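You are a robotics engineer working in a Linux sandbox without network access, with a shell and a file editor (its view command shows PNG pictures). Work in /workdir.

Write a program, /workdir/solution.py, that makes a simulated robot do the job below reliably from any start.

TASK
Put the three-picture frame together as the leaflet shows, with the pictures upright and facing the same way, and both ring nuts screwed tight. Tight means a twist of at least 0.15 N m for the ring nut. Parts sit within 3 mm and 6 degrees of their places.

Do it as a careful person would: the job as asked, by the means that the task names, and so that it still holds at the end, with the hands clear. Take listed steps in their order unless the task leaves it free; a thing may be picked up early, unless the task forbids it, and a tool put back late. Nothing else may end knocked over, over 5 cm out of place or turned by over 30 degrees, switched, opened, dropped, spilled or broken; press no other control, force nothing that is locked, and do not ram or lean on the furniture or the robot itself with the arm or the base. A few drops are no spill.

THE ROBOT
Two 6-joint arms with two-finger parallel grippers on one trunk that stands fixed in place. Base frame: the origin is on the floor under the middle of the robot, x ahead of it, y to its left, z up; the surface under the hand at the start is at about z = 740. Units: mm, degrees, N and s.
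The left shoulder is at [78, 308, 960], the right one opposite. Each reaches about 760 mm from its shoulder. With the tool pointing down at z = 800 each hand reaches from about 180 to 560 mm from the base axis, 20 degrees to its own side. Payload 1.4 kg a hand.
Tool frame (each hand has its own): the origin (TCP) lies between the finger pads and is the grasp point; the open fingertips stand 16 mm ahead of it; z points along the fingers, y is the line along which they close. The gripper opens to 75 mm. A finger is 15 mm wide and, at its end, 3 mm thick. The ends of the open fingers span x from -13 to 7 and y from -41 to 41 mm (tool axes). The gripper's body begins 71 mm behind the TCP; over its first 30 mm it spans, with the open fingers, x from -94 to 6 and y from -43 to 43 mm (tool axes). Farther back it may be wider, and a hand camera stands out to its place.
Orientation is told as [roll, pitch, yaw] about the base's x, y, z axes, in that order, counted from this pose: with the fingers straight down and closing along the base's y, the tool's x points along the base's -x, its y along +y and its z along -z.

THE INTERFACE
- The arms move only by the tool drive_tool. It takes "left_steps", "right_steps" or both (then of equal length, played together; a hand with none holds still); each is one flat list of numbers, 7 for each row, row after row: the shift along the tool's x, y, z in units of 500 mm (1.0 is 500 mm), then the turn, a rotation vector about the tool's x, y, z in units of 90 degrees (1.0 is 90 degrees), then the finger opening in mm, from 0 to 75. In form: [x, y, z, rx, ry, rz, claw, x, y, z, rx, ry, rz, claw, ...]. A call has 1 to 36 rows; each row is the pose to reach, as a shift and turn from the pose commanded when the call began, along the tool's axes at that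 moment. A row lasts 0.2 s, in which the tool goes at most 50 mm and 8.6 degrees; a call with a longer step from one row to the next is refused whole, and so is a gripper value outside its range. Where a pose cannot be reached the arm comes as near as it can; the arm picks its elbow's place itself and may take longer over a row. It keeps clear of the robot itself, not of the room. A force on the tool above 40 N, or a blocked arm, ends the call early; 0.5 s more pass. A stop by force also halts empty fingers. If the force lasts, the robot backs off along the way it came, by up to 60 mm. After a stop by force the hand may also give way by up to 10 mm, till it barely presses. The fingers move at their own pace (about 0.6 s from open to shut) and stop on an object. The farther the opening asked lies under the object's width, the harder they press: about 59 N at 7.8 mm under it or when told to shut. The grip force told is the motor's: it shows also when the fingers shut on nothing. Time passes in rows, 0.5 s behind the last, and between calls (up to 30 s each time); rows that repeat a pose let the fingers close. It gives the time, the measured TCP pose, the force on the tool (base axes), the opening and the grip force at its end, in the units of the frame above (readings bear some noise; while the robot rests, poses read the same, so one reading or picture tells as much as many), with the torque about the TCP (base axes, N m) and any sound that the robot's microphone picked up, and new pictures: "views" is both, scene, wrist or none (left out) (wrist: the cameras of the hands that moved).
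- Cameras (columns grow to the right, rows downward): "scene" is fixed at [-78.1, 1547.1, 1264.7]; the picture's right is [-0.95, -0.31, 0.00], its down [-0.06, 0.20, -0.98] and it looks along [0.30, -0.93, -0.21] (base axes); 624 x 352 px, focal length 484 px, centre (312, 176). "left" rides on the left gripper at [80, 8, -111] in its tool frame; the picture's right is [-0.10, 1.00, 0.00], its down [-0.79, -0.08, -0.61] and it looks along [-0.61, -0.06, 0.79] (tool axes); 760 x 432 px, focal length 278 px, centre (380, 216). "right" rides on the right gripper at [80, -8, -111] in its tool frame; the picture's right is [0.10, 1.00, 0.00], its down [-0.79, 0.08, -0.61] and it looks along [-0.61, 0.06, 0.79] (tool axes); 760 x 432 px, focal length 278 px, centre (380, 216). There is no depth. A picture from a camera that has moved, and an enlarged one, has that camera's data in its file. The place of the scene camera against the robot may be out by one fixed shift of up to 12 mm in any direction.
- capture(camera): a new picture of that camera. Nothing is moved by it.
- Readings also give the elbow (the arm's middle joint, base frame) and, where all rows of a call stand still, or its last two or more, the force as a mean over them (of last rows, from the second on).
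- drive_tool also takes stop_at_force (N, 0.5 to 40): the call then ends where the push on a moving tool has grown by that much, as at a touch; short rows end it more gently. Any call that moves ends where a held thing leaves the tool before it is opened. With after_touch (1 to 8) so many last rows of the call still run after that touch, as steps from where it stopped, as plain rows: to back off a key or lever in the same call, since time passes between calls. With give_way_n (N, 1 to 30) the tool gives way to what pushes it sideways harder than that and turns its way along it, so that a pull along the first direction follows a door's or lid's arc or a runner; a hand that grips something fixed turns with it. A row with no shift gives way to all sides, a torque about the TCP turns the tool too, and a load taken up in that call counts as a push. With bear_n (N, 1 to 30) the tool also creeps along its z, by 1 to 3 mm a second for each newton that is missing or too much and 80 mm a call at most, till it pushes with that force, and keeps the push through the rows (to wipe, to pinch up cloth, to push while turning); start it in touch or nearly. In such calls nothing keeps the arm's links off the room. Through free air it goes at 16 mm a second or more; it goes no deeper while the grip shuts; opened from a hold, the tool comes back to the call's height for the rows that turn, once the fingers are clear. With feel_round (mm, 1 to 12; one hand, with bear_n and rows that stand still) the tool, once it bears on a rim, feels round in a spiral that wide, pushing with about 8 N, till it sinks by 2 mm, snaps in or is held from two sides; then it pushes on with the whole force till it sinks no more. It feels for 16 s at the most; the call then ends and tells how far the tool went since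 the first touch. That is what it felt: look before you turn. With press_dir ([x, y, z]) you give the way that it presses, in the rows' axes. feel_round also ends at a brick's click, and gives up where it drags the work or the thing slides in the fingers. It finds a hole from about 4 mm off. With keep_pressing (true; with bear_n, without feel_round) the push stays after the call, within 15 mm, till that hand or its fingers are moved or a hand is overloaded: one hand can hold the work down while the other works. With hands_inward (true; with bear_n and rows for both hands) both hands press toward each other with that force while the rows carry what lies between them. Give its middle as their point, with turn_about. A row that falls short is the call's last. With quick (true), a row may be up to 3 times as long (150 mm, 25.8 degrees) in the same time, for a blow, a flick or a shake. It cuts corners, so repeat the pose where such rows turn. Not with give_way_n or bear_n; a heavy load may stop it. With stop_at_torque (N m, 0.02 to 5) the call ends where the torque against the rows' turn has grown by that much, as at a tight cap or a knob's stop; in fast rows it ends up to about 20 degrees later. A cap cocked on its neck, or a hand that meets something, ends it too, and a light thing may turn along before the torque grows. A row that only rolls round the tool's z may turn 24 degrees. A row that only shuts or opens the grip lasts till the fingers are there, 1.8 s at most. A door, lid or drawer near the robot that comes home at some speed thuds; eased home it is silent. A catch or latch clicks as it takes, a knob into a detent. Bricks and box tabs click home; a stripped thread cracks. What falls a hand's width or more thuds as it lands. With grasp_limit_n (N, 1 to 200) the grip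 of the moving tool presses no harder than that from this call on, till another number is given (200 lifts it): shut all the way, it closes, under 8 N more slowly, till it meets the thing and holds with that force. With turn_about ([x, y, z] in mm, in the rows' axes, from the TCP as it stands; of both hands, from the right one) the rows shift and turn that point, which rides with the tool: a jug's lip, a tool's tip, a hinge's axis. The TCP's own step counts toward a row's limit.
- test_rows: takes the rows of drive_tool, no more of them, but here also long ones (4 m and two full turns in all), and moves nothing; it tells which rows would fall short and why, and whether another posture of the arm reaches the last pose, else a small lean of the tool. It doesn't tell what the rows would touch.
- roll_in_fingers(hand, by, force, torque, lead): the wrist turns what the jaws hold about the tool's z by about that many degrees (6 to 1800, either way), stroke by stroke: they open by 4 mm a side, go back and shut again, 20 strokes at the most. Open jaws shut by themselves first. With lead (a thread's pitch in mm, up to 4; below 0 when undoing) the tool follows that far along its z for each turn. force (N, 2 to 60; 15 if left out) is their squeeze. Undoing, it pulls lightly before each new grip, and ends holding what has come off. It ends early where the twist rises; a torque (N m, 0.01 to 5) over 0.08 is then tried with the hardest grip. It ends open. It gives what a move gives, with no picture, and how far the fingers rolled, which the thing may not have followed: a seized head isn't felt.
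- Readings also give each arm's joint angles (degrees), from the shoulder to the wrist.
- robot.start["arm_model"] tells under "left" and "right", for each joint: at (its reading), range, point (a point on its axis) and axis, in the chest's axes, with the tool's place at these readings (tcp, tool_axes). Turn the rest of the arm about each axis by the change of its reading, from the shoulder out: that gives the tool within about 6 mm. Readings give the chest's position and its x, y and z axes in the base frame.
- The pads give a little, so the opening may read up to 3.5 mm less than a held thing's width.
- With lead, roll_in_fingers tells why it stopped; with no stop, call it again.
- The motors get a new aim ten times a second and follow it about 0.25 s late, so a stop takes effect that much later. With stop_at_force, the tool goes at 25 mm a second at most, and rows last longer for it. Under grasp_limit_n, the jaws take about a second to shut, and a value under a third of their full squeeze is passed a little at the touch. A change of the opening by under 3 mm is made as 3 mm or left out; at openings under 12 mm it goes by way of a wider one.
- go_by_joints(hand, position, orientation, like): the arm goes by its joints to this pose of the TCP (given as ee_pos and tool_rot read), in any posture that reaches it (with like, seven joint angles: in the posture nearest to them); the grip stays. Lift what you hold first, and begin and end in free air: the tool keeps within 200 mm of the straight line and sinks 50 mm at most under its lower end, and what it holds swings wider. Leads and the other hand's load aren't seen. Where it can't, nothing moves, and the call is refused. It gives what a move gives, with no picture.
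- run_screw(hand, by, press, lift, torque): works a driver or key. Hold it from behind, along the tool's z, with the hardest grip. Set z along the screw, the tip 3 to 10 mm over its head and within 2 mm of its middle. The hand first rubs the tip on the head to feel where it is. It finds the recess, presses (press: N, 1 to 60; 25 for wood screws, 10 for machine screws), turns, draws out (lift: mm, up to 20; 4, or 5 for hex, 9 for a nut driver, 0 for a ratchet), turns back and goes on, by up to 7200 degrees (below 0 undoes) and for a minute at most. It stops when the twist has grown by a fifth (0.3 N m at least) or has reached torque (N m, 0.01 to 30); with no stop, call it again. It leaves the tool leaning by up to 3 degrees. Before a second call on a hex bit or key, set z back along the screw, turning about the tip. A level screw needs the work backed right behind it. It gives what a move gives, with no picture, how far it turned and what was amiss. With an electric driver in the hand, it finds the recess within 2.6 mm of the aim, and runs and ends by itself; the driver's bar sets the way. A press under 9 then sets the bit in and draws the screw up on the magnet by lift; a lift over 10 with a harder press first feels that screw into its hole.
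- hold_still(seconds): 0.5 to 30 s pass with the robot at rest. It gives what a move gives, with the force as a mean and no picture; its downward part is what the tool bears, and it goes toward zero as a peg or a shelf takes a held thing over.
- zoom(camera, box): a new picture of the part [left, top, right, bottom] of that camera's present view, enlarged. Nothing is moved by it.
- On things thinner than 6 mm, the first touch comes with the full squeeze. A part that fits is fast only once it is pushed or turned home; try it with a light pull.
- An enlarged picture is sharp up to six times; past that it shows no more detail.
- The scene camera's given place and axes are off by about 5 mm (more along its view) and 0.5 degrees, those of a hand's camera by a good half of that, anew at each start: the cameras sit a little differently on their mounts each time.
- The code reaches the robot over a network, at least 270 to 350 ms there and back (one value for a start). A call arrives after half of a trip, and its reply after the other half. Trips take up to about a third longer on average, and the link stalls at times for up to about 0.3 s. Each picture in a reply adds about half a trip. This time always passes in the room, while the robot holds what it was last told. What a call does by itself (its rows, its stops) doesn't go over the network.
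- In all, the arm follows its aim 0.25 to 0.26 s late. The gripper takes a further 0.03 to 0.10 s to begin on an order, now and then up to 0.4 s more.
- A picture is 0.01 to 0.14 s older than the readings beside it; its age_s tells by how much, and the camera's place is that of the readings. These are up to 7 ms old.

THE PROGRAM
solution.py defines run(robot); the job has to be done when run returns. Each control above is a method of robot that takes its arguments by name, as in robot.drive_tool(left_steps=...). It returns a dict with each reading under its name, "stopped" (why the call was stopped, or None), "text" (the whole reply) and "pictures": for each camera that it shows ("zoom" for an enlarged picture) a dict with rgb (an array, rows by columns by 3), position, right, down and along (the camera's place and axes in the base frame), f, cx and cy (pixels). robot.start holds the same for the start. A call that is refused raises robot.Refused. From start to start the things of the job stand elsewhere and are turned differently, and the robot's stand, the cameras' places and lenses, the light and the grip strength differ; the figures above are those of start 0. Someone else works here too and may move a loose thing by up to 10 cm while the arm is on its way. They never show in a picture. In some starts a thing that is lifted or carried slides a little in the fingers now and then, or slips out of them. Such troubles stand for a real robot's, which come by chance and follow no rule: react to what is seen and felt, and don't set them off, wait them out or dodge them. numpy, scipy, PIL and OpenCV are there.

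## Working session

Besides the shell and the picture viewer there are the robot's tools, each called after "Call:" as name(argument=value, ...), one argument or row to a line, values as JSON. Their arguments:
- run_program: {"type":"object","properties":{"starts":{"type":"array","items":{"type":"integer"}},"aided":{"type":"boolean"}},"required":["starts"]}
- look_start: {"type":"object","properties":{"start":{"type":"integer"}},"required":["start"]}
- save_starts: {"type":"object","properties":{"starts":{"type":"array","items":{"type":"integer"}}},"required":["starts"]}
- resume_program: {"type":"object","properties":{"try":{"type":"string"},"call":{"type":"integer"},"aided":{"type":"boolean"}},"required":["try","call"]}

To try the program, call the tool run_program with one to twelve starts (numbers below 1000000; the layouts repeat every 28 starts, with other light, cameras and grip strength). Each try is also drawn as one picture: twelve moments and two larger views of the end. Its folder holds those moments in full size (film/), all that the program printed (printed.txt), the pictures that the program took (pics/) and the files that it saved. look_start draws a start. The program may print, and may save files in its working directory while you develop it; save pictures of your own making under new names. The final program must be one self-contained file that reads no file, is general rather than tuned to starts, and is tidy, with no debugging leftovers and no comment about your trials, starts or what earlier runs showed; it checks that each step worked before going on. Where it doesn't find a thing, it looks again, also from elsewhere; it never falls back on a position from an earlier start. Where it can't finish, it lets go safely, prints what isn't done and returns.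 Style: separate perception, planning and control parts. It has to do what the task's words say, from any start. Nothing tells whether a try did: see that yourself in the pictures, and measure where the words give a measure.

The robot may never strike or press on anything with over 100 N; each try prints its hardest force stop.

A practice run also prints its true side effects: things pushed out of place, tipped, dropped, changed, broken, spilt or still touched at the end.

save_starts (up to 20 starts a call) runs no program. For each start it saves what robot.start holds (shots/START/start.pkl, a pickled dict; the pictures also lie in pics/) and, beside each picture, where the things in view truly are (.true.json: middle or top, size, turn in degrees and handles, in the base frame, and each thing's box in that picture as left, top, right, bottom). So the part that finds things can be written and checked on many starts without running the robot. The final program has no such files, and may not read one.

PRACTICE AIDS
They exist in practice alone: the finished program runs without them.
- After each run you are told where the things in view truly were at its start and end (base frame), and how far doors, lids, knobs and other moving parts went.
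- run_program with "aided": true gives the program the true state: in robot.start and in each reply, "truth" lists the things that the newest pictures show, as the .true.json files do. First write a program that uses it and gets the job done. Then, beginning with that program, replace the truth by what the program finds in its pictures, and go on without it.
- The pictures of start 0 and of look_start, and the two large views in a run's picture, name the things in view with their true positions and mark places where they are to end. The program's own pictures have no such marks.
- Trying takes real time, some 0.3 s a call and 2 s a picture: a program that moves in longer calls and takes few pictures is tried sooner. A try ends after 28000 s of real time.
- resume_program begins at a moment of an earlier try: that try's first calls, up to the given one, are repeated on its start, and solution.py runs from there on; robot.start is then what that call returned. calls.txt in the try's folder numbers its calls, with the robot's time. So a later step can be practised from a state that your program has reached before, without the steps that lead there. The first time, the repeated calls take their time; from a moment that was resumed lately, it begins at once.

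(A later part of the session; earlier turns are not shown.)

Call:
run_program(
  starts=[128,129,130,131,141,143,147,149,152,155],
  aided=true,
)

```text
start 128: the program ran to its end; ended at 2364 s after 1148 calls; force stops 0; side effects: none; picture: runs/052_start128/film.png
truly, at the start (base frame, mm): grooved post middle [343.0, 262.0, 788.0], turned -99.0 degrees; grooved post middle [330.0, 173.0, 788.0], turned -99.0 degrees; grooved post middle [412.0, 252.0, 788.0], turned -99.0 degrees; grooved post middle [399.0, 163.0, 788.0], turned -99.0 degrees; small flower picture middle [445.0, -507.0, 780.0], turned -85.0 degrees; small elephant picture middle [346.0, -516.0, 780.0], turned -85.0 degrees; small fish picture middle [545.0, -498.0, 780.0], turned -85.0 degrees; head rail middle [437.0, -410.0, 753.0], turned 5.0 degrees; ring nut middle [636.0, 195.0, 746.0], turned 2.0 degrees; ring nut middle [519.0, 127.0, 751.0], turned -53.0 degrees; foot rail middle [465.0, -130.0, 815.0], turned -90.0 degrees; frame holder middle [465.0, -130.0, 753.0], turned -90.0 degrees; small picture tray middle [442.0, -471.0, 749.0], turned -85.0 degrees; frame post tray middle [434.0, 198.0, 748.0], turned -99.0 degrees
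truly, at the end (base frame, mm): grooved post middle [458.0, -9.0, 812.0], turned -90.0 degrees; grooved post middle [458.0, -171.0, 812.0], turned -90.0 degrees; grooved post middle [458.0, -90.0, 812.0], turned -90.0 degrees; grooved post middle [458.0, -252.0, 812.0], turned -90.0 degrees; small flower picture middle [457.0, -49.0, 814.0], turned -91.0 degrees; small elephant picture middle [457.0, -130.0, 814.0], turned -90.0 degrees; small fish picture middle [457.0, -212.0, 814.0], turned -90.0 degrees; head rail middle [451.0, -131.0, 858.0], turned 90.0 degrees; ring nut middle [448.0, 11.0, 883.0], turned 179.0 degrees; ring nut middle [448.0, -271.0, 884.0], turned 101.0 degrees; small picture tray middle [442.0, -471.0, 749.0], turned -85.0 degrees; frame post tray middle [434.0, 198.0, 748.0], turned -99.0 degrees; foot rail middle [457.0, -130.0, 817.0], turned -90.0 degrees; frame holder middle [465.0, -130.0, 753.0], turned -90.0 degrees
Trouble: the head rail is not where it was.
Trouble: no way was found to take the head rail.
Trouble: the ring nut is not seen on its rod.
Trouble: the ring nut is not seen on its rod.
Trouble: the ring nut is not seen on its rod.
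Trouble: the ring nut is not seen on its rod.
Trouble: the ring nut is not seen on its rod.
Trouble: the ring nut is not seen on its rod.
Trouble: the ring nut is not seen on its rod.
Trouble: the ring nut is not seen on its rod.
Trouble: the ring nut is not seen on its rod.
Trouble: the ring nut is not seen on its rod.
Trouble: the ring nut is not seen on its rod.
Trouble: the ring nut is not seen on its rod.
Trouble: the ring nut is not seen on its rod.
Not done: tightening the right ring nut.

start 129: the program ran to its end; ended at 1574 s after 792 calls; force stops 0; side effects: none; picture: runs/052_start129/film.png
truly, at the start (base frame, mm): grooved post middle [382.0, 387.0, 788.0], turned -88.0 degrees; grooved post middle [385.0, 297.0, 788.0], turned -88.0 degrees; grooved post middle [452.0, 389.0, 788.0], turned -88.0 degrees; grooved post middle [455.0, 299.0, 788.0], turned -88.0 degrees; small flower picture middle [453.0, -395.0, 780.0], turned -87.0 degrees; small elephant picture middle [353.0, -400.0, 780.0], turned -87.0 degrees; small fish picture middle [553.0, -390.0, 780.0], turned -87.0 degrees; head rail middle [448.0, -297.0, 753.0], turned 3.0 degrees; ring nut middle [586.0, 319.0, 751.0], turned -14.0 degrees; ring nut middle [572.0, 265.0, 751.0], turned 77.0 degrees; small picture tray middle [451.0, -359.0, 749.0], turned -87.0 degrees; frame post tray middle [484.0, 340.0, 748.0], turned -88.0 degrees
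truly, at the end (base frame, mm): grooved post middle [465.0, 92.0, 810.0], turned 90.0 degrees; grooved post middle [465.0, 11.0, 810.0], turned -90.0 degrees; grooved post middle [465.0, -70.0, 810.0], turned -90.0 degrees; grooved post middle [465.0, -151.0, 810.0], turned 89.0 degrees; small flower picture middle [465.0, 51.0, 812.0], turned -90.0 degrees; small elephant picture middle [465.0, -29.0, 812.0], turned -90.0 degrees; small fish picture middle [465.0, -110.0, 812.0], turned -91.0 degrees; head rail middle [465.0, -29.0, 856.0], turned 90.0 degrees; ring nut middle [465.0, 112.0, 882.0], turned -60.0 degrees; ring nut middle [465.0, -170.0, 882.0], turned -17.0 degrees; small picture tray middle [451.0, -359.0, 749.0], turned -87.0 degrees; frame post tray middle [483.0, 340.0, 748.0], turned -88.0 degrees
The frame is put together.

start 130: the program ran to its end; ended at 1582 s after 812 calls; force stops 0; side effects: none; picture: runs/052_start130/film.png
truly, at the start (base frame, mm): grooved post middle [329.0, 282.0, 788.0], turned -94.0 degrees; grooved post middle [323.0, 193.0, 788.0], turned -94.0 degrees; grooved post middle [399.0, 277.0, 788.0], turned -94.0 degrees; grooved post middle [393.0, 188.0, 788.0], turned -94.0 degrees; small flower picture middle [442.0, -442.0, 780.0], turned -87.0 degrees; small elephant picture middle [342.0, -447.0, 780.0], turned -87.0 degrees; small fish picture middle [542.0, -437.0, 780.0], turned -87.0 degrees; head rail middle [437.0, -344.0, 753.0], turned 3.0 degrees; ring nut middle [531.0, 191.0, 751.0], turned -121.0 degrees; ring nut middle [560.0, 275.0, 751.0], turned 39.0 degrees; small picture tray middle [440.0, -406.0, 749.0], turned -87.0 degrees; frame post tray middle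 [426.0, 225.0, 748.0], turned -94.0 degrees
truly, at the end (base frame, mm): grooved post middle [465.0, 42.0, 810.0], turned -90.0 degrees; grooved post middle [465.0, -120.0, 810.0], turned 90.0 degrees; grooved post middle [465.0, -39.0, 810.0], turned -90.0 degrees; grooved post middle [465.0, -201.0, 810.0], turned 90.0 degrees; small flower picture middle [465.0, 1.0, 812.0], turned -90.0 degrees; small elephant picture middle [465.0, -80.0, 812.0], turned -90.0 degrees; small fish picture middle [465.0, -160.0, 812.0], turned -90.0 degrees; head rail middle [465.0, -79.0, 856.0], turned 90.0 degrees; ring nut middle [465.0, -221.0, 882.0], turned -62.0 degrees; ring nut middle [465.0, 61.0, 882.0], turned 13.0 degrees; small picture tray middle [440.0, -406.0, 749.0], turned -87.0 degrees; frame post tray middle [426.0, 225.0, 748.0], turned -94.0 degrees
The frame is put together.

start 131: the program ran to its end; ended at 2099 s after 1106 calls; force stops 0; side effects: none; picture: runs/052_start131/film.png
truly, at the start (base frame, mm): grooved post middle [299.0, 474.0, 788.0], turned -98.0 degrees; grooved post middle [286.0, 385.0, 788.0], turned -98.0 degrees; grooved post middle [368.0, 464.0, 788.0], turned -98.0 degrees; grooved post middle [356.0, 375.0, 788.0], turned -98.0 degrees; small flower picture middle [397.0, -298.0, 780.0], turned -94.0 degrees; small elephant picture middle [298.0, -292.0, 780.0], turned -94.0 degrees; small fish picture middle [497.0, -305.0, 780.0], turned -94.0 degrees; head rail middle [404.0, -201.0, 753.0], turned -4.0 degrees; ring nut middle [509.0, 369.0, 751.0], turned 108.0 degrees; ring nut middle [473.0, 418.0, 751.0], turned 118.0 degrees; foot rail middle [415.0, 70.0, 815.0], turned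 -90.0 degrees; frame holder middle [415.0, 70.0, 753.0], turned -90.0 degrees; frame post tray middle [391.0, 411.0, 748.0], turned -98.0 degrees; small picture tray middle [400.0, -263.0, 749.0], turned -94.0 degrees
truly, at the end (base frame, mm): grooved post middle [415.0, 111.0, 810.0], turned -89.0 degrees; grooved post middle [415.0, 192.0, 810.0], turned 90.0 degrees; grooved post middle [414.0, -51.0, 810.0], turned -90.0 degrees; grooved post middle [415.0, 30.0, 810.0], turned -90.0 degrees; small flower picture middle [415.0, 152.0, 812.0], turned -90.0 degrees; small elephant picture middle [414.0, 71.0, 812.0], turned -90.0 degrees; small fish picture middle [414.0, -10.0, 812.0], turned -90.0 degrees; head rail middle [415.0, 70.0, 856.0], turned 90.0 degrees; ring nut middle [415.0, 212.0, 882.0], turned 55.0 degrees; ring nut middle [415.0, -70.0, 882.0], turned 80.0 degrees; frame post tray middle [391.0, 411.0, 748.0], turned -98.0 degrees; small picture tray middle [400.0, -263.0, 749.0], turned -94.0 degrees; foot rail middle [415.0, 71.0, 815.0], turned -90.0 degrees
Trouble: the picture does not go into the grooves.
The frame is put together.

start 141: the program ran to its end; ended at 1816 s after 909 calls; force stops 0; side effects: none; picture: runs/052_start141/film.png
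truly, at the start (base frame, mm): grooved post middle [360.0, 314.0, 788.0], turned -94.0 degrees; grooved post middle [355.0, 224.0, 788.0], turned -94.0 degrees; grooved post middle [430.0, 310.0, 788.0], turned -94.0 degrees; grooved post middle [424.0, 220.0, 788.0], turned -94.0 degrees; small flower picture middle [445.0, -454.0, 780.0], turned -85.0 degrees; small elephant picture middle [346.0, -462.0, 780.0], turned -85.0 degrees; small fish picture middle [545.0, -445.0, 780.0], turned -85.0 degrees; head rail middle [437.0, -356.0, 753.0], turned 5.0 degrees; ring nut middle [551.0, 104.0, 746.0], turned 113.0 degrees; ring nut middle [606.0, 214.0, 753.0], turned 155.0 degrees; foot rail middle [465.0, -80.0, 815.0], turned -90.0 degrees; frame holder middle [465.0, -80.0, 753.0], turned -90.0 degrees; small picture tray middle [442.0, -418.0, 749.0], turned -85.0 degrees; frame post tray middle [457.0, 258.0, 748.0], turned -94.0 degrees
truly, at the end (base frame, mm): grooved post middle [465.0, 42.0, 810.0], turned -89.0 degrees; grooved post middle [465.0, -120.0, 810.0], turned 90.0 degrees; grooved post middle [465.0, -39.0, 810.0], turned -90.0 degrees; grooved post middle [465.0, -201.0, 810.0], turned 90.0 degrees; small flower picture middle [465.0, 1.0, 812.0], turned -90.0 degrees; small elephant picture middle [465.0, -80.0, 812.0], turned -91.0 degrees; small fish picture middle [465.0, -161.0, 812.0], turned -90.0 degrees; head rail middle [465.0, -80.0, 856.0], turned 90.0 degrees; ring nut middle [464.0, -221.0, 882.0], turned -58.0 degrees; ring nut middle [466.0, 61.0, 882.0], turned -69.0 degrees; small picture tray middle [442.0, -418.0, 749.0], turned -85.0 degrees; frame post tray middle [457.0, 258.0, 748.0], turned -94.0 degrees
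The frame is put together.

start 143: the program ran to its end; ended at 1865 s after 971 calls; force stops 0; side effects: none; picture: runs/052_start143/film.png
truly, at the start (base frame, mm): grooved post middle [286.0, 301.0, 788.0], turned -75.0 degrees; grooved post middle [310.0, 214.0, 788.0], turned -75.0 degrees; grooved post middle [354.0, 319.0, 788.0], turned -75.0 degrees; grooved post middle [377.0, 232.0, 788.0], turned -75.0 degrees; small flower picture middle [378.0, -449.0, 780.0], turned -92.0 degrees; small elephant picture middle [278.0, -445.0, 780.0], turned -92.0 degrees; small fish picture middle [478.0, -452.0, 780.0], turned -92.0 degrees; head rail middle [381.0, -351.0, 753.0], turned -2.0 degrees; ring nut middle [554.0, 254.0, 754.0], turned 110.0 degrees; ring nut middle [528.0, 298.0, 751.0], turned -66.0 degrees; foot rail middle [415.0, -80.0, 815.0], turned -90.0 degrees; frame holder middle [415.0, -80.0, 753.0], turned -90.0 degrees; frame post tray middle [396.0, 278.0, 748.0], turned -75.0 degrees; small picture tray middle [379.0, -413.0, 749.0], turned -92.0 degrees
truly, at the end (base frame, mm): grooved post middle [416.0, 41.0, 810.0], turned -89.0 degrees; grooved post middle [415.0, -121.0, 810.0], turned 90.0 degrees; grooved post middle [415.0, -40.0, 810.0], turned -90.0 degrees; grooved post middle [415.0, -202.0, 810.0], turned 90.0 degrees; small flower picture middle [416.0, 0.0, 812.0], turned -90.0 degrees; small elephant picture middle [415.0, -80.0, 812.0], turned -90.0 degrees; small fish picture middle [415.0, -162.0, 812.0], turned -90.0 degrees; head rail middle [415.0, -80.0, 856.0], turned 90.0 degrees; ring nut middle [415.0, -221.0, 882.0], turned -72.0 degrees; ring nut middle [416.0,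 61.0, 882.0], turned 45.0 degrees; small picture tray middle [379.0, -412.0, 749.0], turned -92.0 degrees; frame post tray middle [396.0, 278.0, 748.0], turned -75.0 degrees; foot rail middle [415.0, -80.0, 815.0], turned -90.0 degrees
Trouble: the ring nut is not where it was.
The frame is put together.

start 147: the program ran to its end; ended at 2015 s after 1038 calls; force stops 0; side effects: none; picture: runs/052_start147/film.png
truly, at the start (base frame, mm): grooved post middle [400.0, 240.0, 788.0], turned -90.0 degrees; grooved post middle [400.0, 150.0, 788.0], turned -90.0 degrees; grooved post middle [470.0, 240.0, 788.0], turned -90.0 degrees; grooved post middle [470.0, 150.0, 788.0], turned -90.0 degrees; small flower picture middle [512.0, -499.0, 780.0], turned -90.0 degrees; small elephant picture middle [412.0, -500.0, 780.0], turned -90.0 degrees; small fish picture middle [612.0, -499.0, 780.0], turned -90.0 degrees; head rail middle [511.0, -401.0, 753.0], turned 0.0 degrees; ring nut middle [570.0, 240.0, 763.0], turned -90.0 degrees; ring nut middle [664.0, 76.0, 746.0], turned -66.0 degrees; frame post tray middle [500.0, 190.0, 748.0], turned -90.0 degrees; small picture tray middle [512.0, -463.0, 749.0], turned -90.0 degrees; foot rail middle [515.0, -130.0, 815.0], turned -90.0 degrees; frame holder middle [515.0, -130.0, 753.0], turned -90.0 degrees
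truly, at the end (base frame, mm): grooved post middle [516.0, -8.0, 810.0], turned -90.0 degrees; grooved post middle [515.0, -170.0, 810.0], turned -90.0 degrees; grooved post middle [516.0, -89.0, 810.0], turned -90.0 degrees; grooved post middle [515.0, -251.0, 810.0], turned -90.0 degrees; small flower picture middle [516.0, -49.0, 812.0], turned -90.0 degrees; small elephant picture middle [516.0, -130.0, 812.0], turned -90.0 degrees; small fish picture middle [516.0, -210.0, 812.0], turned -90.0 degrees; head rail middle [515.0, -130.0, 856.0], turned 90.0 degrees; ring nut middle [515.0, -270.0, 882.0], turned 65.0 degrees; ring nut middle [516.0, 12.0, 882.0], turned 12.0 degrees; small picture tray middle [512.0, -463.0, 749.0], turned -90.0 degrees; frame post tray middle [500.0, 190.0, 748.0], turned -90.0 degrees
Trouble: no way was found to take the head rail.
The frame is put together.

start 149: the program ran to its end; ended at 1725 s after 898 calls; force stops 0; side effects: none; picture: runs/052_start149/film.png
truly, at the start (base frame, mm): grooved post middle [322.0, 388.0, 788.0], turned -93.0 degrees; grooved post middle [317.0, 298.0, 788.0], turned -93.0 degrees; grooved post middle [392.0, 384.0, 788.0], turned -93.0 degrees; grooved post middle [387.0, 294.0, 788.0], turned -93.0 degrees; small flower picture middle [388.0, -388.0, 780.0], turned -86.0 degrees; small elephant picture middle [288.0, -396.0, 780.0], turned -86.0 degrees; small fish picture middle [487.0, -380.0, 780.0], turned -86.0 degrees; head rail middle [380.0, -290.0, 753.0], turned 4.0 degrees; ring nut middle [551.0, 329.0, 751.0], turned 168.0 degrees; ring nut middle [576.0, 135.0, 746.0], turned 167.0 degrees; small picture tray middle [385.0, -352.0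, 749.0], turned -86.0 degrees; frame post tray middle [419.0, 332.0, 748.0], turned -93.0 degrees; foot rail middle [415.0, -30.0, 815.0], turned -90.0 degrees; frame holder middle [415.0, -30.0, 753.0], turned -90.0 degrees
truly, at the end (base frame, mm): grooved post middle [414.0, -152.0, 810.0], turned 90.0 degrees; grooved post middle [416.0, 92.0, 810.0], turned 90.0 degrees; grooved post middle [415.0, -71.0, 810.0], turned 90.0 degrees; grooved post middle [415.0, 10.0, 810.0], turned -90.0 degrees; small flower picture middle [415.0, 51.0, 812.0], turned -90.0 degrees; small elephant picture middle [415.0, -30.0, 812.0], turned -91.0 degrees; small fish picture middle [414.0, -111.0, 812.0], turned -90.0 degrees; head rail middle [415.0, -30.0, 856.0], turned 90.0 degrees; ring nut middle [415.0, -171.0, 882.0], turned 60.0 degrees; ring nut middle [415.0, 111.0, 882.0], turned -50.0 degrees; small picture tray middle [385.0, -352.0, 749.0], turned -86.0 degrees; frame post tray middle [419.0, 332.0, 748.0], turned -93.0 degrees
The frame is put together.

start 152: the program ran to its end; ended at 1913 s after 1056 calls; force stops 0; side effects: none; picture: runs/052_start152/film.png
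truly, at the start (base frame, mm): grooved post middle [392.0, 292.0, 788.0], turned -93.0 degrees; grooved post middle [388.0, 202.0, 788.0], turned -93.0 degrees; grooved post middle [462.0, 288.0, 788.0], turned -93.0 degrees; grooved post middle [458.0, 198.0, 788.0], turned -93.0 degrees; small flower picture middle [493.0, -476.0, 780.0], turned -90.0 degrees; small elephant picture middle [393.0, -477.0, 780.0], turned -90.0 degrees; small fish picture middle [593.0, -476.0, 780.0], turned -90.0 degrees; head rail middle [493.0, -378.0, 753.0], turned 0.0 degrees; ring nut middle [622.0, 203.0, 751.0], turned 82.0 degrees; ring nut middle [637.0, 62.0, 746.0], turned 117.0 degrees; small picture tray middle [493.0, -440.0, 749.0], turned -90.0 degrees; frame post tray middle [489.0, 237.0, 748.0], turned -93.0 degrees
truly, at the end (base frame, mm): grooved post middle [515.0, -8.0, 810.0], turned -90.0 degrees; grooved post middle [515.0, -170.0, 810.0], turned -90.0 degrees; grooved post middle [515.0, -89.0, 810.0], turned -90.0 degrees; grooved post middle [515.0, -251.0, 810.0], turned -90.0 degrees; small flower picture middle [515.0, -49.0, 812.0], turned -90.0 degrees; small elephant picture middle [514.0, -129.0, 812.0], turned -90.0 degrees; small fish picture middle [514.0, -210.0, 812.0], turned -90.0 degrees; head rail middle [515.0, -130.0, 856.0], turned 90.0 degrees; ring nut middle [515.0, -271.0, 882.0], turned 27.0 degrees; ring nut middle [516.0, 11.0, 882.0], turned 23.0 degrees; small picture tray middle [493.0, -440.0, 749.0], turned -90.0 degrees; frame post tray middle [489.0, 237.0, 748.0], turned -93.0 degrees
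The frame is put together.

start 155: the program ran to its end; ended at 1768 s after 875 calls; force stops 0; side effects: none; picture: runs/052_start155/film.png
truly, at the start (base frame, mm): grooved post middle [308.0, 389.0, 788.0], turned -92.0 degrees; grooved post middle [305.0, 299.0, 788.0], turned -92.0 degrees; grooved post middle [377.0, 387.0, 788.0], turned -92.0 degrees; grooved post middle [375.0, 297.0, 788.0], turned -92.0 degrees; small flower picture middle [405.0, -356.0, 780.0], turned -83.0 degrees; small elephant picture middle [305.0, -369.0, 780.0], turned -83.0 degrees; small fish picture middle [504.0, -344.0, 780.0], turned -83.0 degrees; head rail middle [392.0, -259.0, 753.0], turned 7.0 degrees; ring nut middle [556.0, 331.0, 752.0], turned 172.0 degrees; ring nut middle [522.0, 264.0, 751.0], turned -16.0 degrees; foot rail middle [415.0, 20.0, 815.0], turned -90.0 degrees; frame holder middle [415.0, 20.0, 753.0], turned -90.0 degrees; frame post tray middle [406.0, 336.0, 748.0], turned -92.0 degrees; small picture tray middle [400.0, -321.0, 749.0], turned -83.0 degrees
truly, at the end (base frame, mm): grooved post middle [415.0, 61.0, 810.0], turned -90.0 degrees; grooved post middle [415.0, 142.0, 810.0], turned 90.0 degrees; grooved post middle [415.0, -101.0, 810.0], turned 89.0 degrees; grooved post middle [415.0, -20.0, 810.0], turned -90.0 degrees; small flower picture middle [415.0, 102.0, 812.0], turned -90.0 degrees; small elephant picture middle [415.0, 21.0, 812.0], turned -90.0 degrees; small fish picture middle [415.0, -60.0, 812.0], turned -90.0 degrees; head rail middle [415.0, 20.0, 856.0], turned 90.0 degrees; ring nut middle [415.0, 161.0, 882.0], turned 61.0 degrees; ring nut middle [415.0, -121.0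, 882.0], turned 64.0 degrees; small picture tray middle [400.0, -321.0, 749.0], turned -83.0 degrees; frame post tray middle [406.0, 336.0, 748.0], turned -92.0 degrees
Trouble: the right arm has no clear way.
The frame is put together.
```

```bash
cd /workdir && ls && ls runs | tail -15 && wc -l src/*.py
```

```text
blob.sh
dev
dump.py
k0.py
lib0.py
mk.sh
mont.py
nt
pics
runs
shots
solution.py
src
src_030
src_033
src_034
src_035
src_037
src_039
src_046
src_050
src_052
start0
t.py
view
050_start123
050_start125
050_start126
050_start127
051_start127
052_start128
052_start129
052_start130
052_start131
052_start141
052_start143
052_start147
052_start149
052_start152
052_start155
    35 src/dev_base.py
     6 src/dev_blind.py
     2 src/dev_blob.py
    19 src/dev_collect.py
    10 src/dev_full.py
    20 src/dev_ik.py
    18 src/dev_j.py
    10 src/dev_lost.py
    11 src/dev_nut.py
    43 src/dev_post.py
     2 src/dev_posts.py
    16 src/dev_probe.py
     6 src/dev_prof.py
    11 src/dev_resume.py
     8 src/dev_survey.py
    79 src/dev_truth.py
    55 src/off.py
   231 src/p10_geom.py
   263 src/p20_fit.py
   163 src/p30_parts.py
   122 src/p40_spot.py
   226 src/p50_map.py
   233 src/p60_plan.py
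    79 src/p61_grips.py
   161 src/p70_ctrl.py
   269 src/p80_skills.py
   157 src/p85_survey.py
   479 src/p90_job.py
     8 src/p99_run.py
  2742 total
```

```bash
cd /workdir && W=170 ./nt 052_start128 | grep -n 'TROUBLE\|CRASH\|STOP\|KEY\|ROUTE\|DONE' | head -80
```

```text
38:DONE c81 t179 finding the parts
54:DONE c111 t227 post 1
62:ROUTE short 0.55
74:DONE c157 t306 post 2
94:DONE c204 t388 post 3
103:ROUTE short 7.17
116:DONE c253 t464 post 4
138:DONE c296 t537 picture 1
156:DONE c335 t600 picture 2
175:DONE c377 t662 picture 3
177:TROUBLE c382 the head rail is not where it was
189:TROUBLE c417 no way was found to take the head rail
216:DONE c518 t954 the head rail
235:DONE c566 t1045 putting on the right ring nut
260:DONE c645 t1293 running down the right ring nut
288:DONE c709 t1406 putting on the left ring nut
377:STOP 852 stopped in row 2 (right hand): the held thing left the tool; the commanded pose is now the measured one
378:TROUBLE c855 the ring nut is not seen on its rod
393:TROUBLE c879 the ring nut is not seen on its rod
405:TROUBLE c902 the ring nut is not seen on its rod
420:DONE c937 t1943 tightening the left ring nut
422:TROUBLE c940 the ring nut is not seen on its rod
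432:TROUBLE c963 the ring nut is not seen on its rod
442:TROUBLE c986 the ring nut is not seen on its rod
451:TROUBLE c1009 the ring nut is not seen on its rod
461:TROUBLE c1032 the ring nut is not seen on its rod
472:TROUBLE c1055 the ring nut is not seen on its rod
481:TROUBLE c1078 the ring nut is not seen on its rod
491:TROUBLE c1101 the ring nut is not seen on its rod
500:TROUBLE c1124 the ring nut is not seen on its rod
509:TROUBLE c1147 the ring nut is not seen on its rod
```

```bash
cd /workdir && W=220 ./nt 052_start128 | sed -n 286,425p
```

```text
  nut at [-0.33 0.01 -4.21 -0.23 0.25 0.23]
SETTLED ring nut True [0.05 -0.01 0.55 1.88 -2.11 0.04] ([465.0, 11.0, 887.0], -114.0, 0)
DONE c709 t1406 putting on the left ring nut
swing right 105.00 -30.00 20.00
  nut z 91.69 slip -4 1 ([465.0, 11.0, 887.0], -114.0, 0) ([465.0, -130.0, 856.0], 90.0, 0)
  nut z 91.54 slip -0 1 ([465.0, 11.0, 887.0], -114.0, 0) ([465.0, -130.0, 856.0], 90.0, 0)
  nut z 91.56 slip -0 1 ([465.0, 11.0, 887.0], -114.0, 0) ([465.0, -130.0, 856.0], 90.0, 0)
    twist -30.00 0.06 15.30
  nut z 91.28 slip 3 1 ([465.0, 11.0, 887.0], 114.0, 0) ([465.0, -130.0, 856.0], 90.0, 0)
    twist -30.00 0.10 15.00
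  nut z 90.94 slip 7 1 ([465.0, 11.0, 886.0], -15.0, 0) ([465.0, -130.0, 856.0], 90.0, 0)
    twist -30.00 0.08 15.30
  nut z 90.64 slip -24 1 ([465.0, 11.0, 886.0], -173.0, 0) ([465.0, -130.0, 856.0], 90.0, 0)
    twist -30.00 0.08 21.90
  nut z 90.36 slip -1 1 ([465.0, 11.0, 886.0], 51.0, 0) ([465.0, -130.0, 856.0], 90.0, 0)
    twist -30.00 0.08 15.60
  nut z 90.12 slip 16 1 ([465.0, 11.0, 886.0], -68.0, 0) ([465.0, -130.0, 856.0], 90.0, 0)
    twist -30.00 0.08 15.30
  nut z 89.78 slip 6 1 ([465.0, 11.0, 885.0], 162.0, 0) ([465.0, -130.0, 856.0], 90.0, 0)
    twist -30.00 0.07 15.60
  nut z 89.43 slip -17 1 ([465.0, 11.0, 885.0], 10.0, 0) ([465.0, -130.0, 856.0], 90.0, 0)
    twist -30.00 0.08 22.20
  nut z 89.11 slip -1 1 ([465.0, 11.0, 885.0], -126.0, 0) ([465.0, -130.0, 856.0], 90.0, 0)
    twist -30.00 0.04 15.00
  nut z 88.78 slip 24 1 ([465.0, 11.0, 884.0], 124.0, 0) ([465.0, -130.0, 856.0], 90.0, 0)
    twist -30.00 0.08 15.00
  nut z 88.42 slip 4 1 ([465.0, 11.0, 884.0], -8.0, 0) ([465.0, -130.0, 856.0], 90.0, 0)
    twist -30.00 0.05 15.30
  nut z 88.14 slip -36 1 ([465.0, 11.0, 884.0], -178.0, 0) ([464.0, -131.0, 856.0], 90.0, 0)
    twist -30.00 0.09 15.60
  nut z 87.85 slip -36 1 ([465.0, 11.0, 883.0], 11.0, 0) ([464.0, -131.0, 856.0], 90.0, 0)
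    twist -5.00 0.11 22.20
    twist -15.00 0.11 22.20
    twist -25.00 0.11 22.20
    twist -30.00 0.11 22.20
  nut z 87.66 slip 0 1 ([465.0, 11.0, 883.0], -124.0, 0) ([464.0, -131.0, 856.0], 90.0, 0)
    twist 80.00 0.12 15.30
    twist 70.00 0.12 15.30
    twist 60.00 0.12 15.00
    twist 50.00 0.12 15.00
    twist 40.00 0.12 15.00
    twist 30.00 0.12 15.00
    twist 20.00 0.12 15.00
    twist 10.00 0.12 15.00
    twist 0.00 0.12 15.00
    twist -10.00 0.12 15.00
    twist -20.00 0.12 15.00
    twist -30.00 0.12 15.00
  nut z 87.29 slip 18 1 ([465.0, 11.0, 883.0], 120.0, 0) ([465.0, -131.0, 856.0], 90.0, 0)
    twist 95.00 0.08 15.00
    twist 85.00 0.10 15.00
    twist 75.00 0.10 15.00
    twist 65.00 0.10 15.00
    twist 55.00 0.10 15.00
    twist 45.00 0.10 14.70
    twist 35.00 0.10 14.70
    twist 25.00 0.10 14.70
    twist 15.00 0.10 14.70
    twist 5.00 0.10 14.70
    twist -5.00 0.10 14.70
    twist -15.00 0.13 14.70
    twist -25.00 0.13 14.70
    twist -30.00 0.13 14.70
  nut z 86.87 slip 5 1 ([465.0, 11.0, 882.0], -12.0, 0) ([465.0, -131.0, 856.0], 90.0, 0)
    twist 95.00 0.07 15.30
    twist 85.00 0.08 15.30
    twist 75.00 0.08 15.30
    twist 65.00 0.08 15.30
    twist 55.00 0.08 15.30
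    twist 45.00 0.08 15.30
    twist 35.00 0.12 15.30
    twist 25.00 0.12 15.30
    twist 15.00 0.13 15.30
    twist 5.00 0.13 15.30
    twist -5.00 0.20 15.30
    twist -15.00 0.22 15.30
    twist -25.00 0.25 15.30
    twist -30.00 0.31 15.30
  nut z 86.80 slip -23 1 ([465.0, 11.0, 882.0], -170.0, 0) ([465.0, -130.0, 856.0], 90.0, 0)
    twist 95.00 0.37 22.50
    twist 85.00 0.37 22.20
    twist 75.00 0.37 21.30
    twist 65.00 0.37 19.50
    twist 55.00 0.37 14.70
    twist 45.00 0.37 14.70
    twist 35.00 0.37 14.70
    twist 25.00 0.37 14.70
    twist 15.00 0.41 15.00
    twist 5.00 0.41 15.00
    twist -5.00 0.41 14.70
    twist -15.00 0.41 14.10
STOP 852 stopped in row 2 (right hand): the held thing left the tool; the commanded pose is now the measured one
TROUBLE c855 the ring nut is not seen on its rod
ORIENT left False 0.62/53 0.50/33 0.00/0 0.00/0 0.12/6 0.28/8
ORIENT left [423.00 -111.00] 0.69/61 0.74/16 0.51/6 0.00/0 0.46/6 0.49/8
ORIENT left False 0.58/19 0.75/11 0.00/0 0.00/0 0.00/0 0.41/4
ORIENT left [423.00 -76.00] 0.51/26 0.39/22 0.00/0 0.00/0 0.00/0 0.51/10
ORIENT left False 0.58/17 0.54/12 0.00/0 0.00/0 0.00/0 0.29/8
ORIENT left [430.00 -62.00] 0.48/21 0.20/14 0.00/0 0.00/0 0.53/5 0.35/10
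ORIENT left [549.00 -216.00] 0.35/28 0.53/8 0.00/0 0.00/0 0.00/0 0.43/30
ORIENT right False 0.60/57 0.54/37 0.00/0 0.00/0 0.00/0 0.00/0
ORIENT right [423.00 -139.00] 0.76/58 0.64/32 0.00/0 0.00/0 0.00/0 0.00/0
ORIENT right [423.00 -139.00] 0.76/58 0.64/32 0.00/0 0.00/0 0.00/0 0.00/0
D v812 r leaflet score 0.79  sup [1.00] 27 at 720,-110 tilt 4 dz -2 true 33
D v813 r tray score 0.96  sup [0.96] 40 at 420,190 tilt 2 dz -4 true 16
D v816 r tray score 0.79  sup [0.94] 35 at 450,-470 tilt 1 dz -5 true 8
swing right 120.00 -40.00 15.00
TROUBLE c879 the ring nut is not seen on its rod
ORIENT left False 0.81/54 0.40/31 0.00/0 0.00/0 0.15/6 0.46/7
ORIENT left [423.00 -118.00] 0.70/58 0.60/34 0.27/4 0.00/0 0.44/6 0.40/8
ORIENT left False 0.72/20 0.46/15 0.00/0 0.00/0 0.00/0 0.49/4
ORIENT left False 0.69/17 0.53/14 0.00/0 0.00/0 0.00/0 0.44/8
ORIENT left [423.00 -20.00] 0.49/26 0.28/17 0.58/4 0.00/0 0.49/13 0.26/5
ORIENT right False 0.82/59 0.69/22 0.00/0 0.00/0 0.00/0 0.00/0
ORIENT right False 0.82/59 0.69/22 0.00/0 0.00/0 0.00/0 0.00/0
D v867 r leaflet score 0.83  sup [1.00] 28 at 730,-100 tilt 3 dz -1 true 20
D v868 r tray score 0.94  sup [0.96] 41 at 430,200 tilt 2 dz -2 true 4
D v871 r tray score 0.89  sup [0.99] 34 at 430,-470 tilt 1 dz -6 true 12
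swing right 120.00 -40.00 15.00
TROUBLE c902 the ring nut is not seen on its rod
ORIENT left False 0.83/54 0.48/33 0.39/4 0.00/0 0.15/6 0.48/7
ORIENT left [423.00 -139.00] 0.84/51 0.57/26 0.00/0 0.00/0 0.42/4 0.37/7
ORIENT left [423.00 -139.00] 0.84/51 0.57/26 0.00/0 0.00/0 0.42/4 0.37/7
D v898 l leaflet score 0.85  sup [1.00] 28 at 730,-100 tilt 5 dz -11 
D v899 l tray score 0.97  sup [0.99] 36 at 430,190 tilt 1 dz -1 true 9
ORIENT right False 0.78/61 0.70/18 0.00/0 0.00/0 0.00/0 0.00/0
ORIENT right False 0.78/61 0.70/18 0.00/0 0.00/0 0.00/0 0.00/0
D v920 r tray score 0.90  sup [0.99] 33 at 430,-460 tilt 2 dz -9 true 16
swing right 115.00 -40.00 15.00
  nut z 84.35 slip 125 8 ([446.0, 11.0, 883.0], -174.0, 9) ([450.0, -131.0, 858.0], 90.0, 9)
  nut z 84.87 slip 0 1 ([446.0, 11.0, 883.0], -174.0, 9) ([450.0, -131.0, 858.0], 90.0, 9)
  nut z 85.72 slip -1 1 ([446.0, 11.0, 883.0], -174.0, 9) ([450.0, -131.0, 858.0], 90.0, 9)
    twist 105.00 0.47 21.00
  nut z 86.00 slip 3 1 ([448.0, 11.0, 883.0], 179.0, 8) ([451.0, -131.0, 858.0], 90.0, 8)
DONE c937 t1943 tightening the left ring nut
swing right 100.00 -80.00 10.00
TROUBLE c940 the ring nut is not seen on its rod
ORIENT left False 0.85/54 0.35/15 0.00/0 0.00/0 0.18/4 0.47/8
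ORIENT left [409.00 -118.00] 0.93/40 0.74/28 0.28/5 0.00/0 0.13/6 0.49/8
ORIENT left False 0.85/54 0.35/15 0.00/0 0.00/0 0.18/4 0.47/8
```

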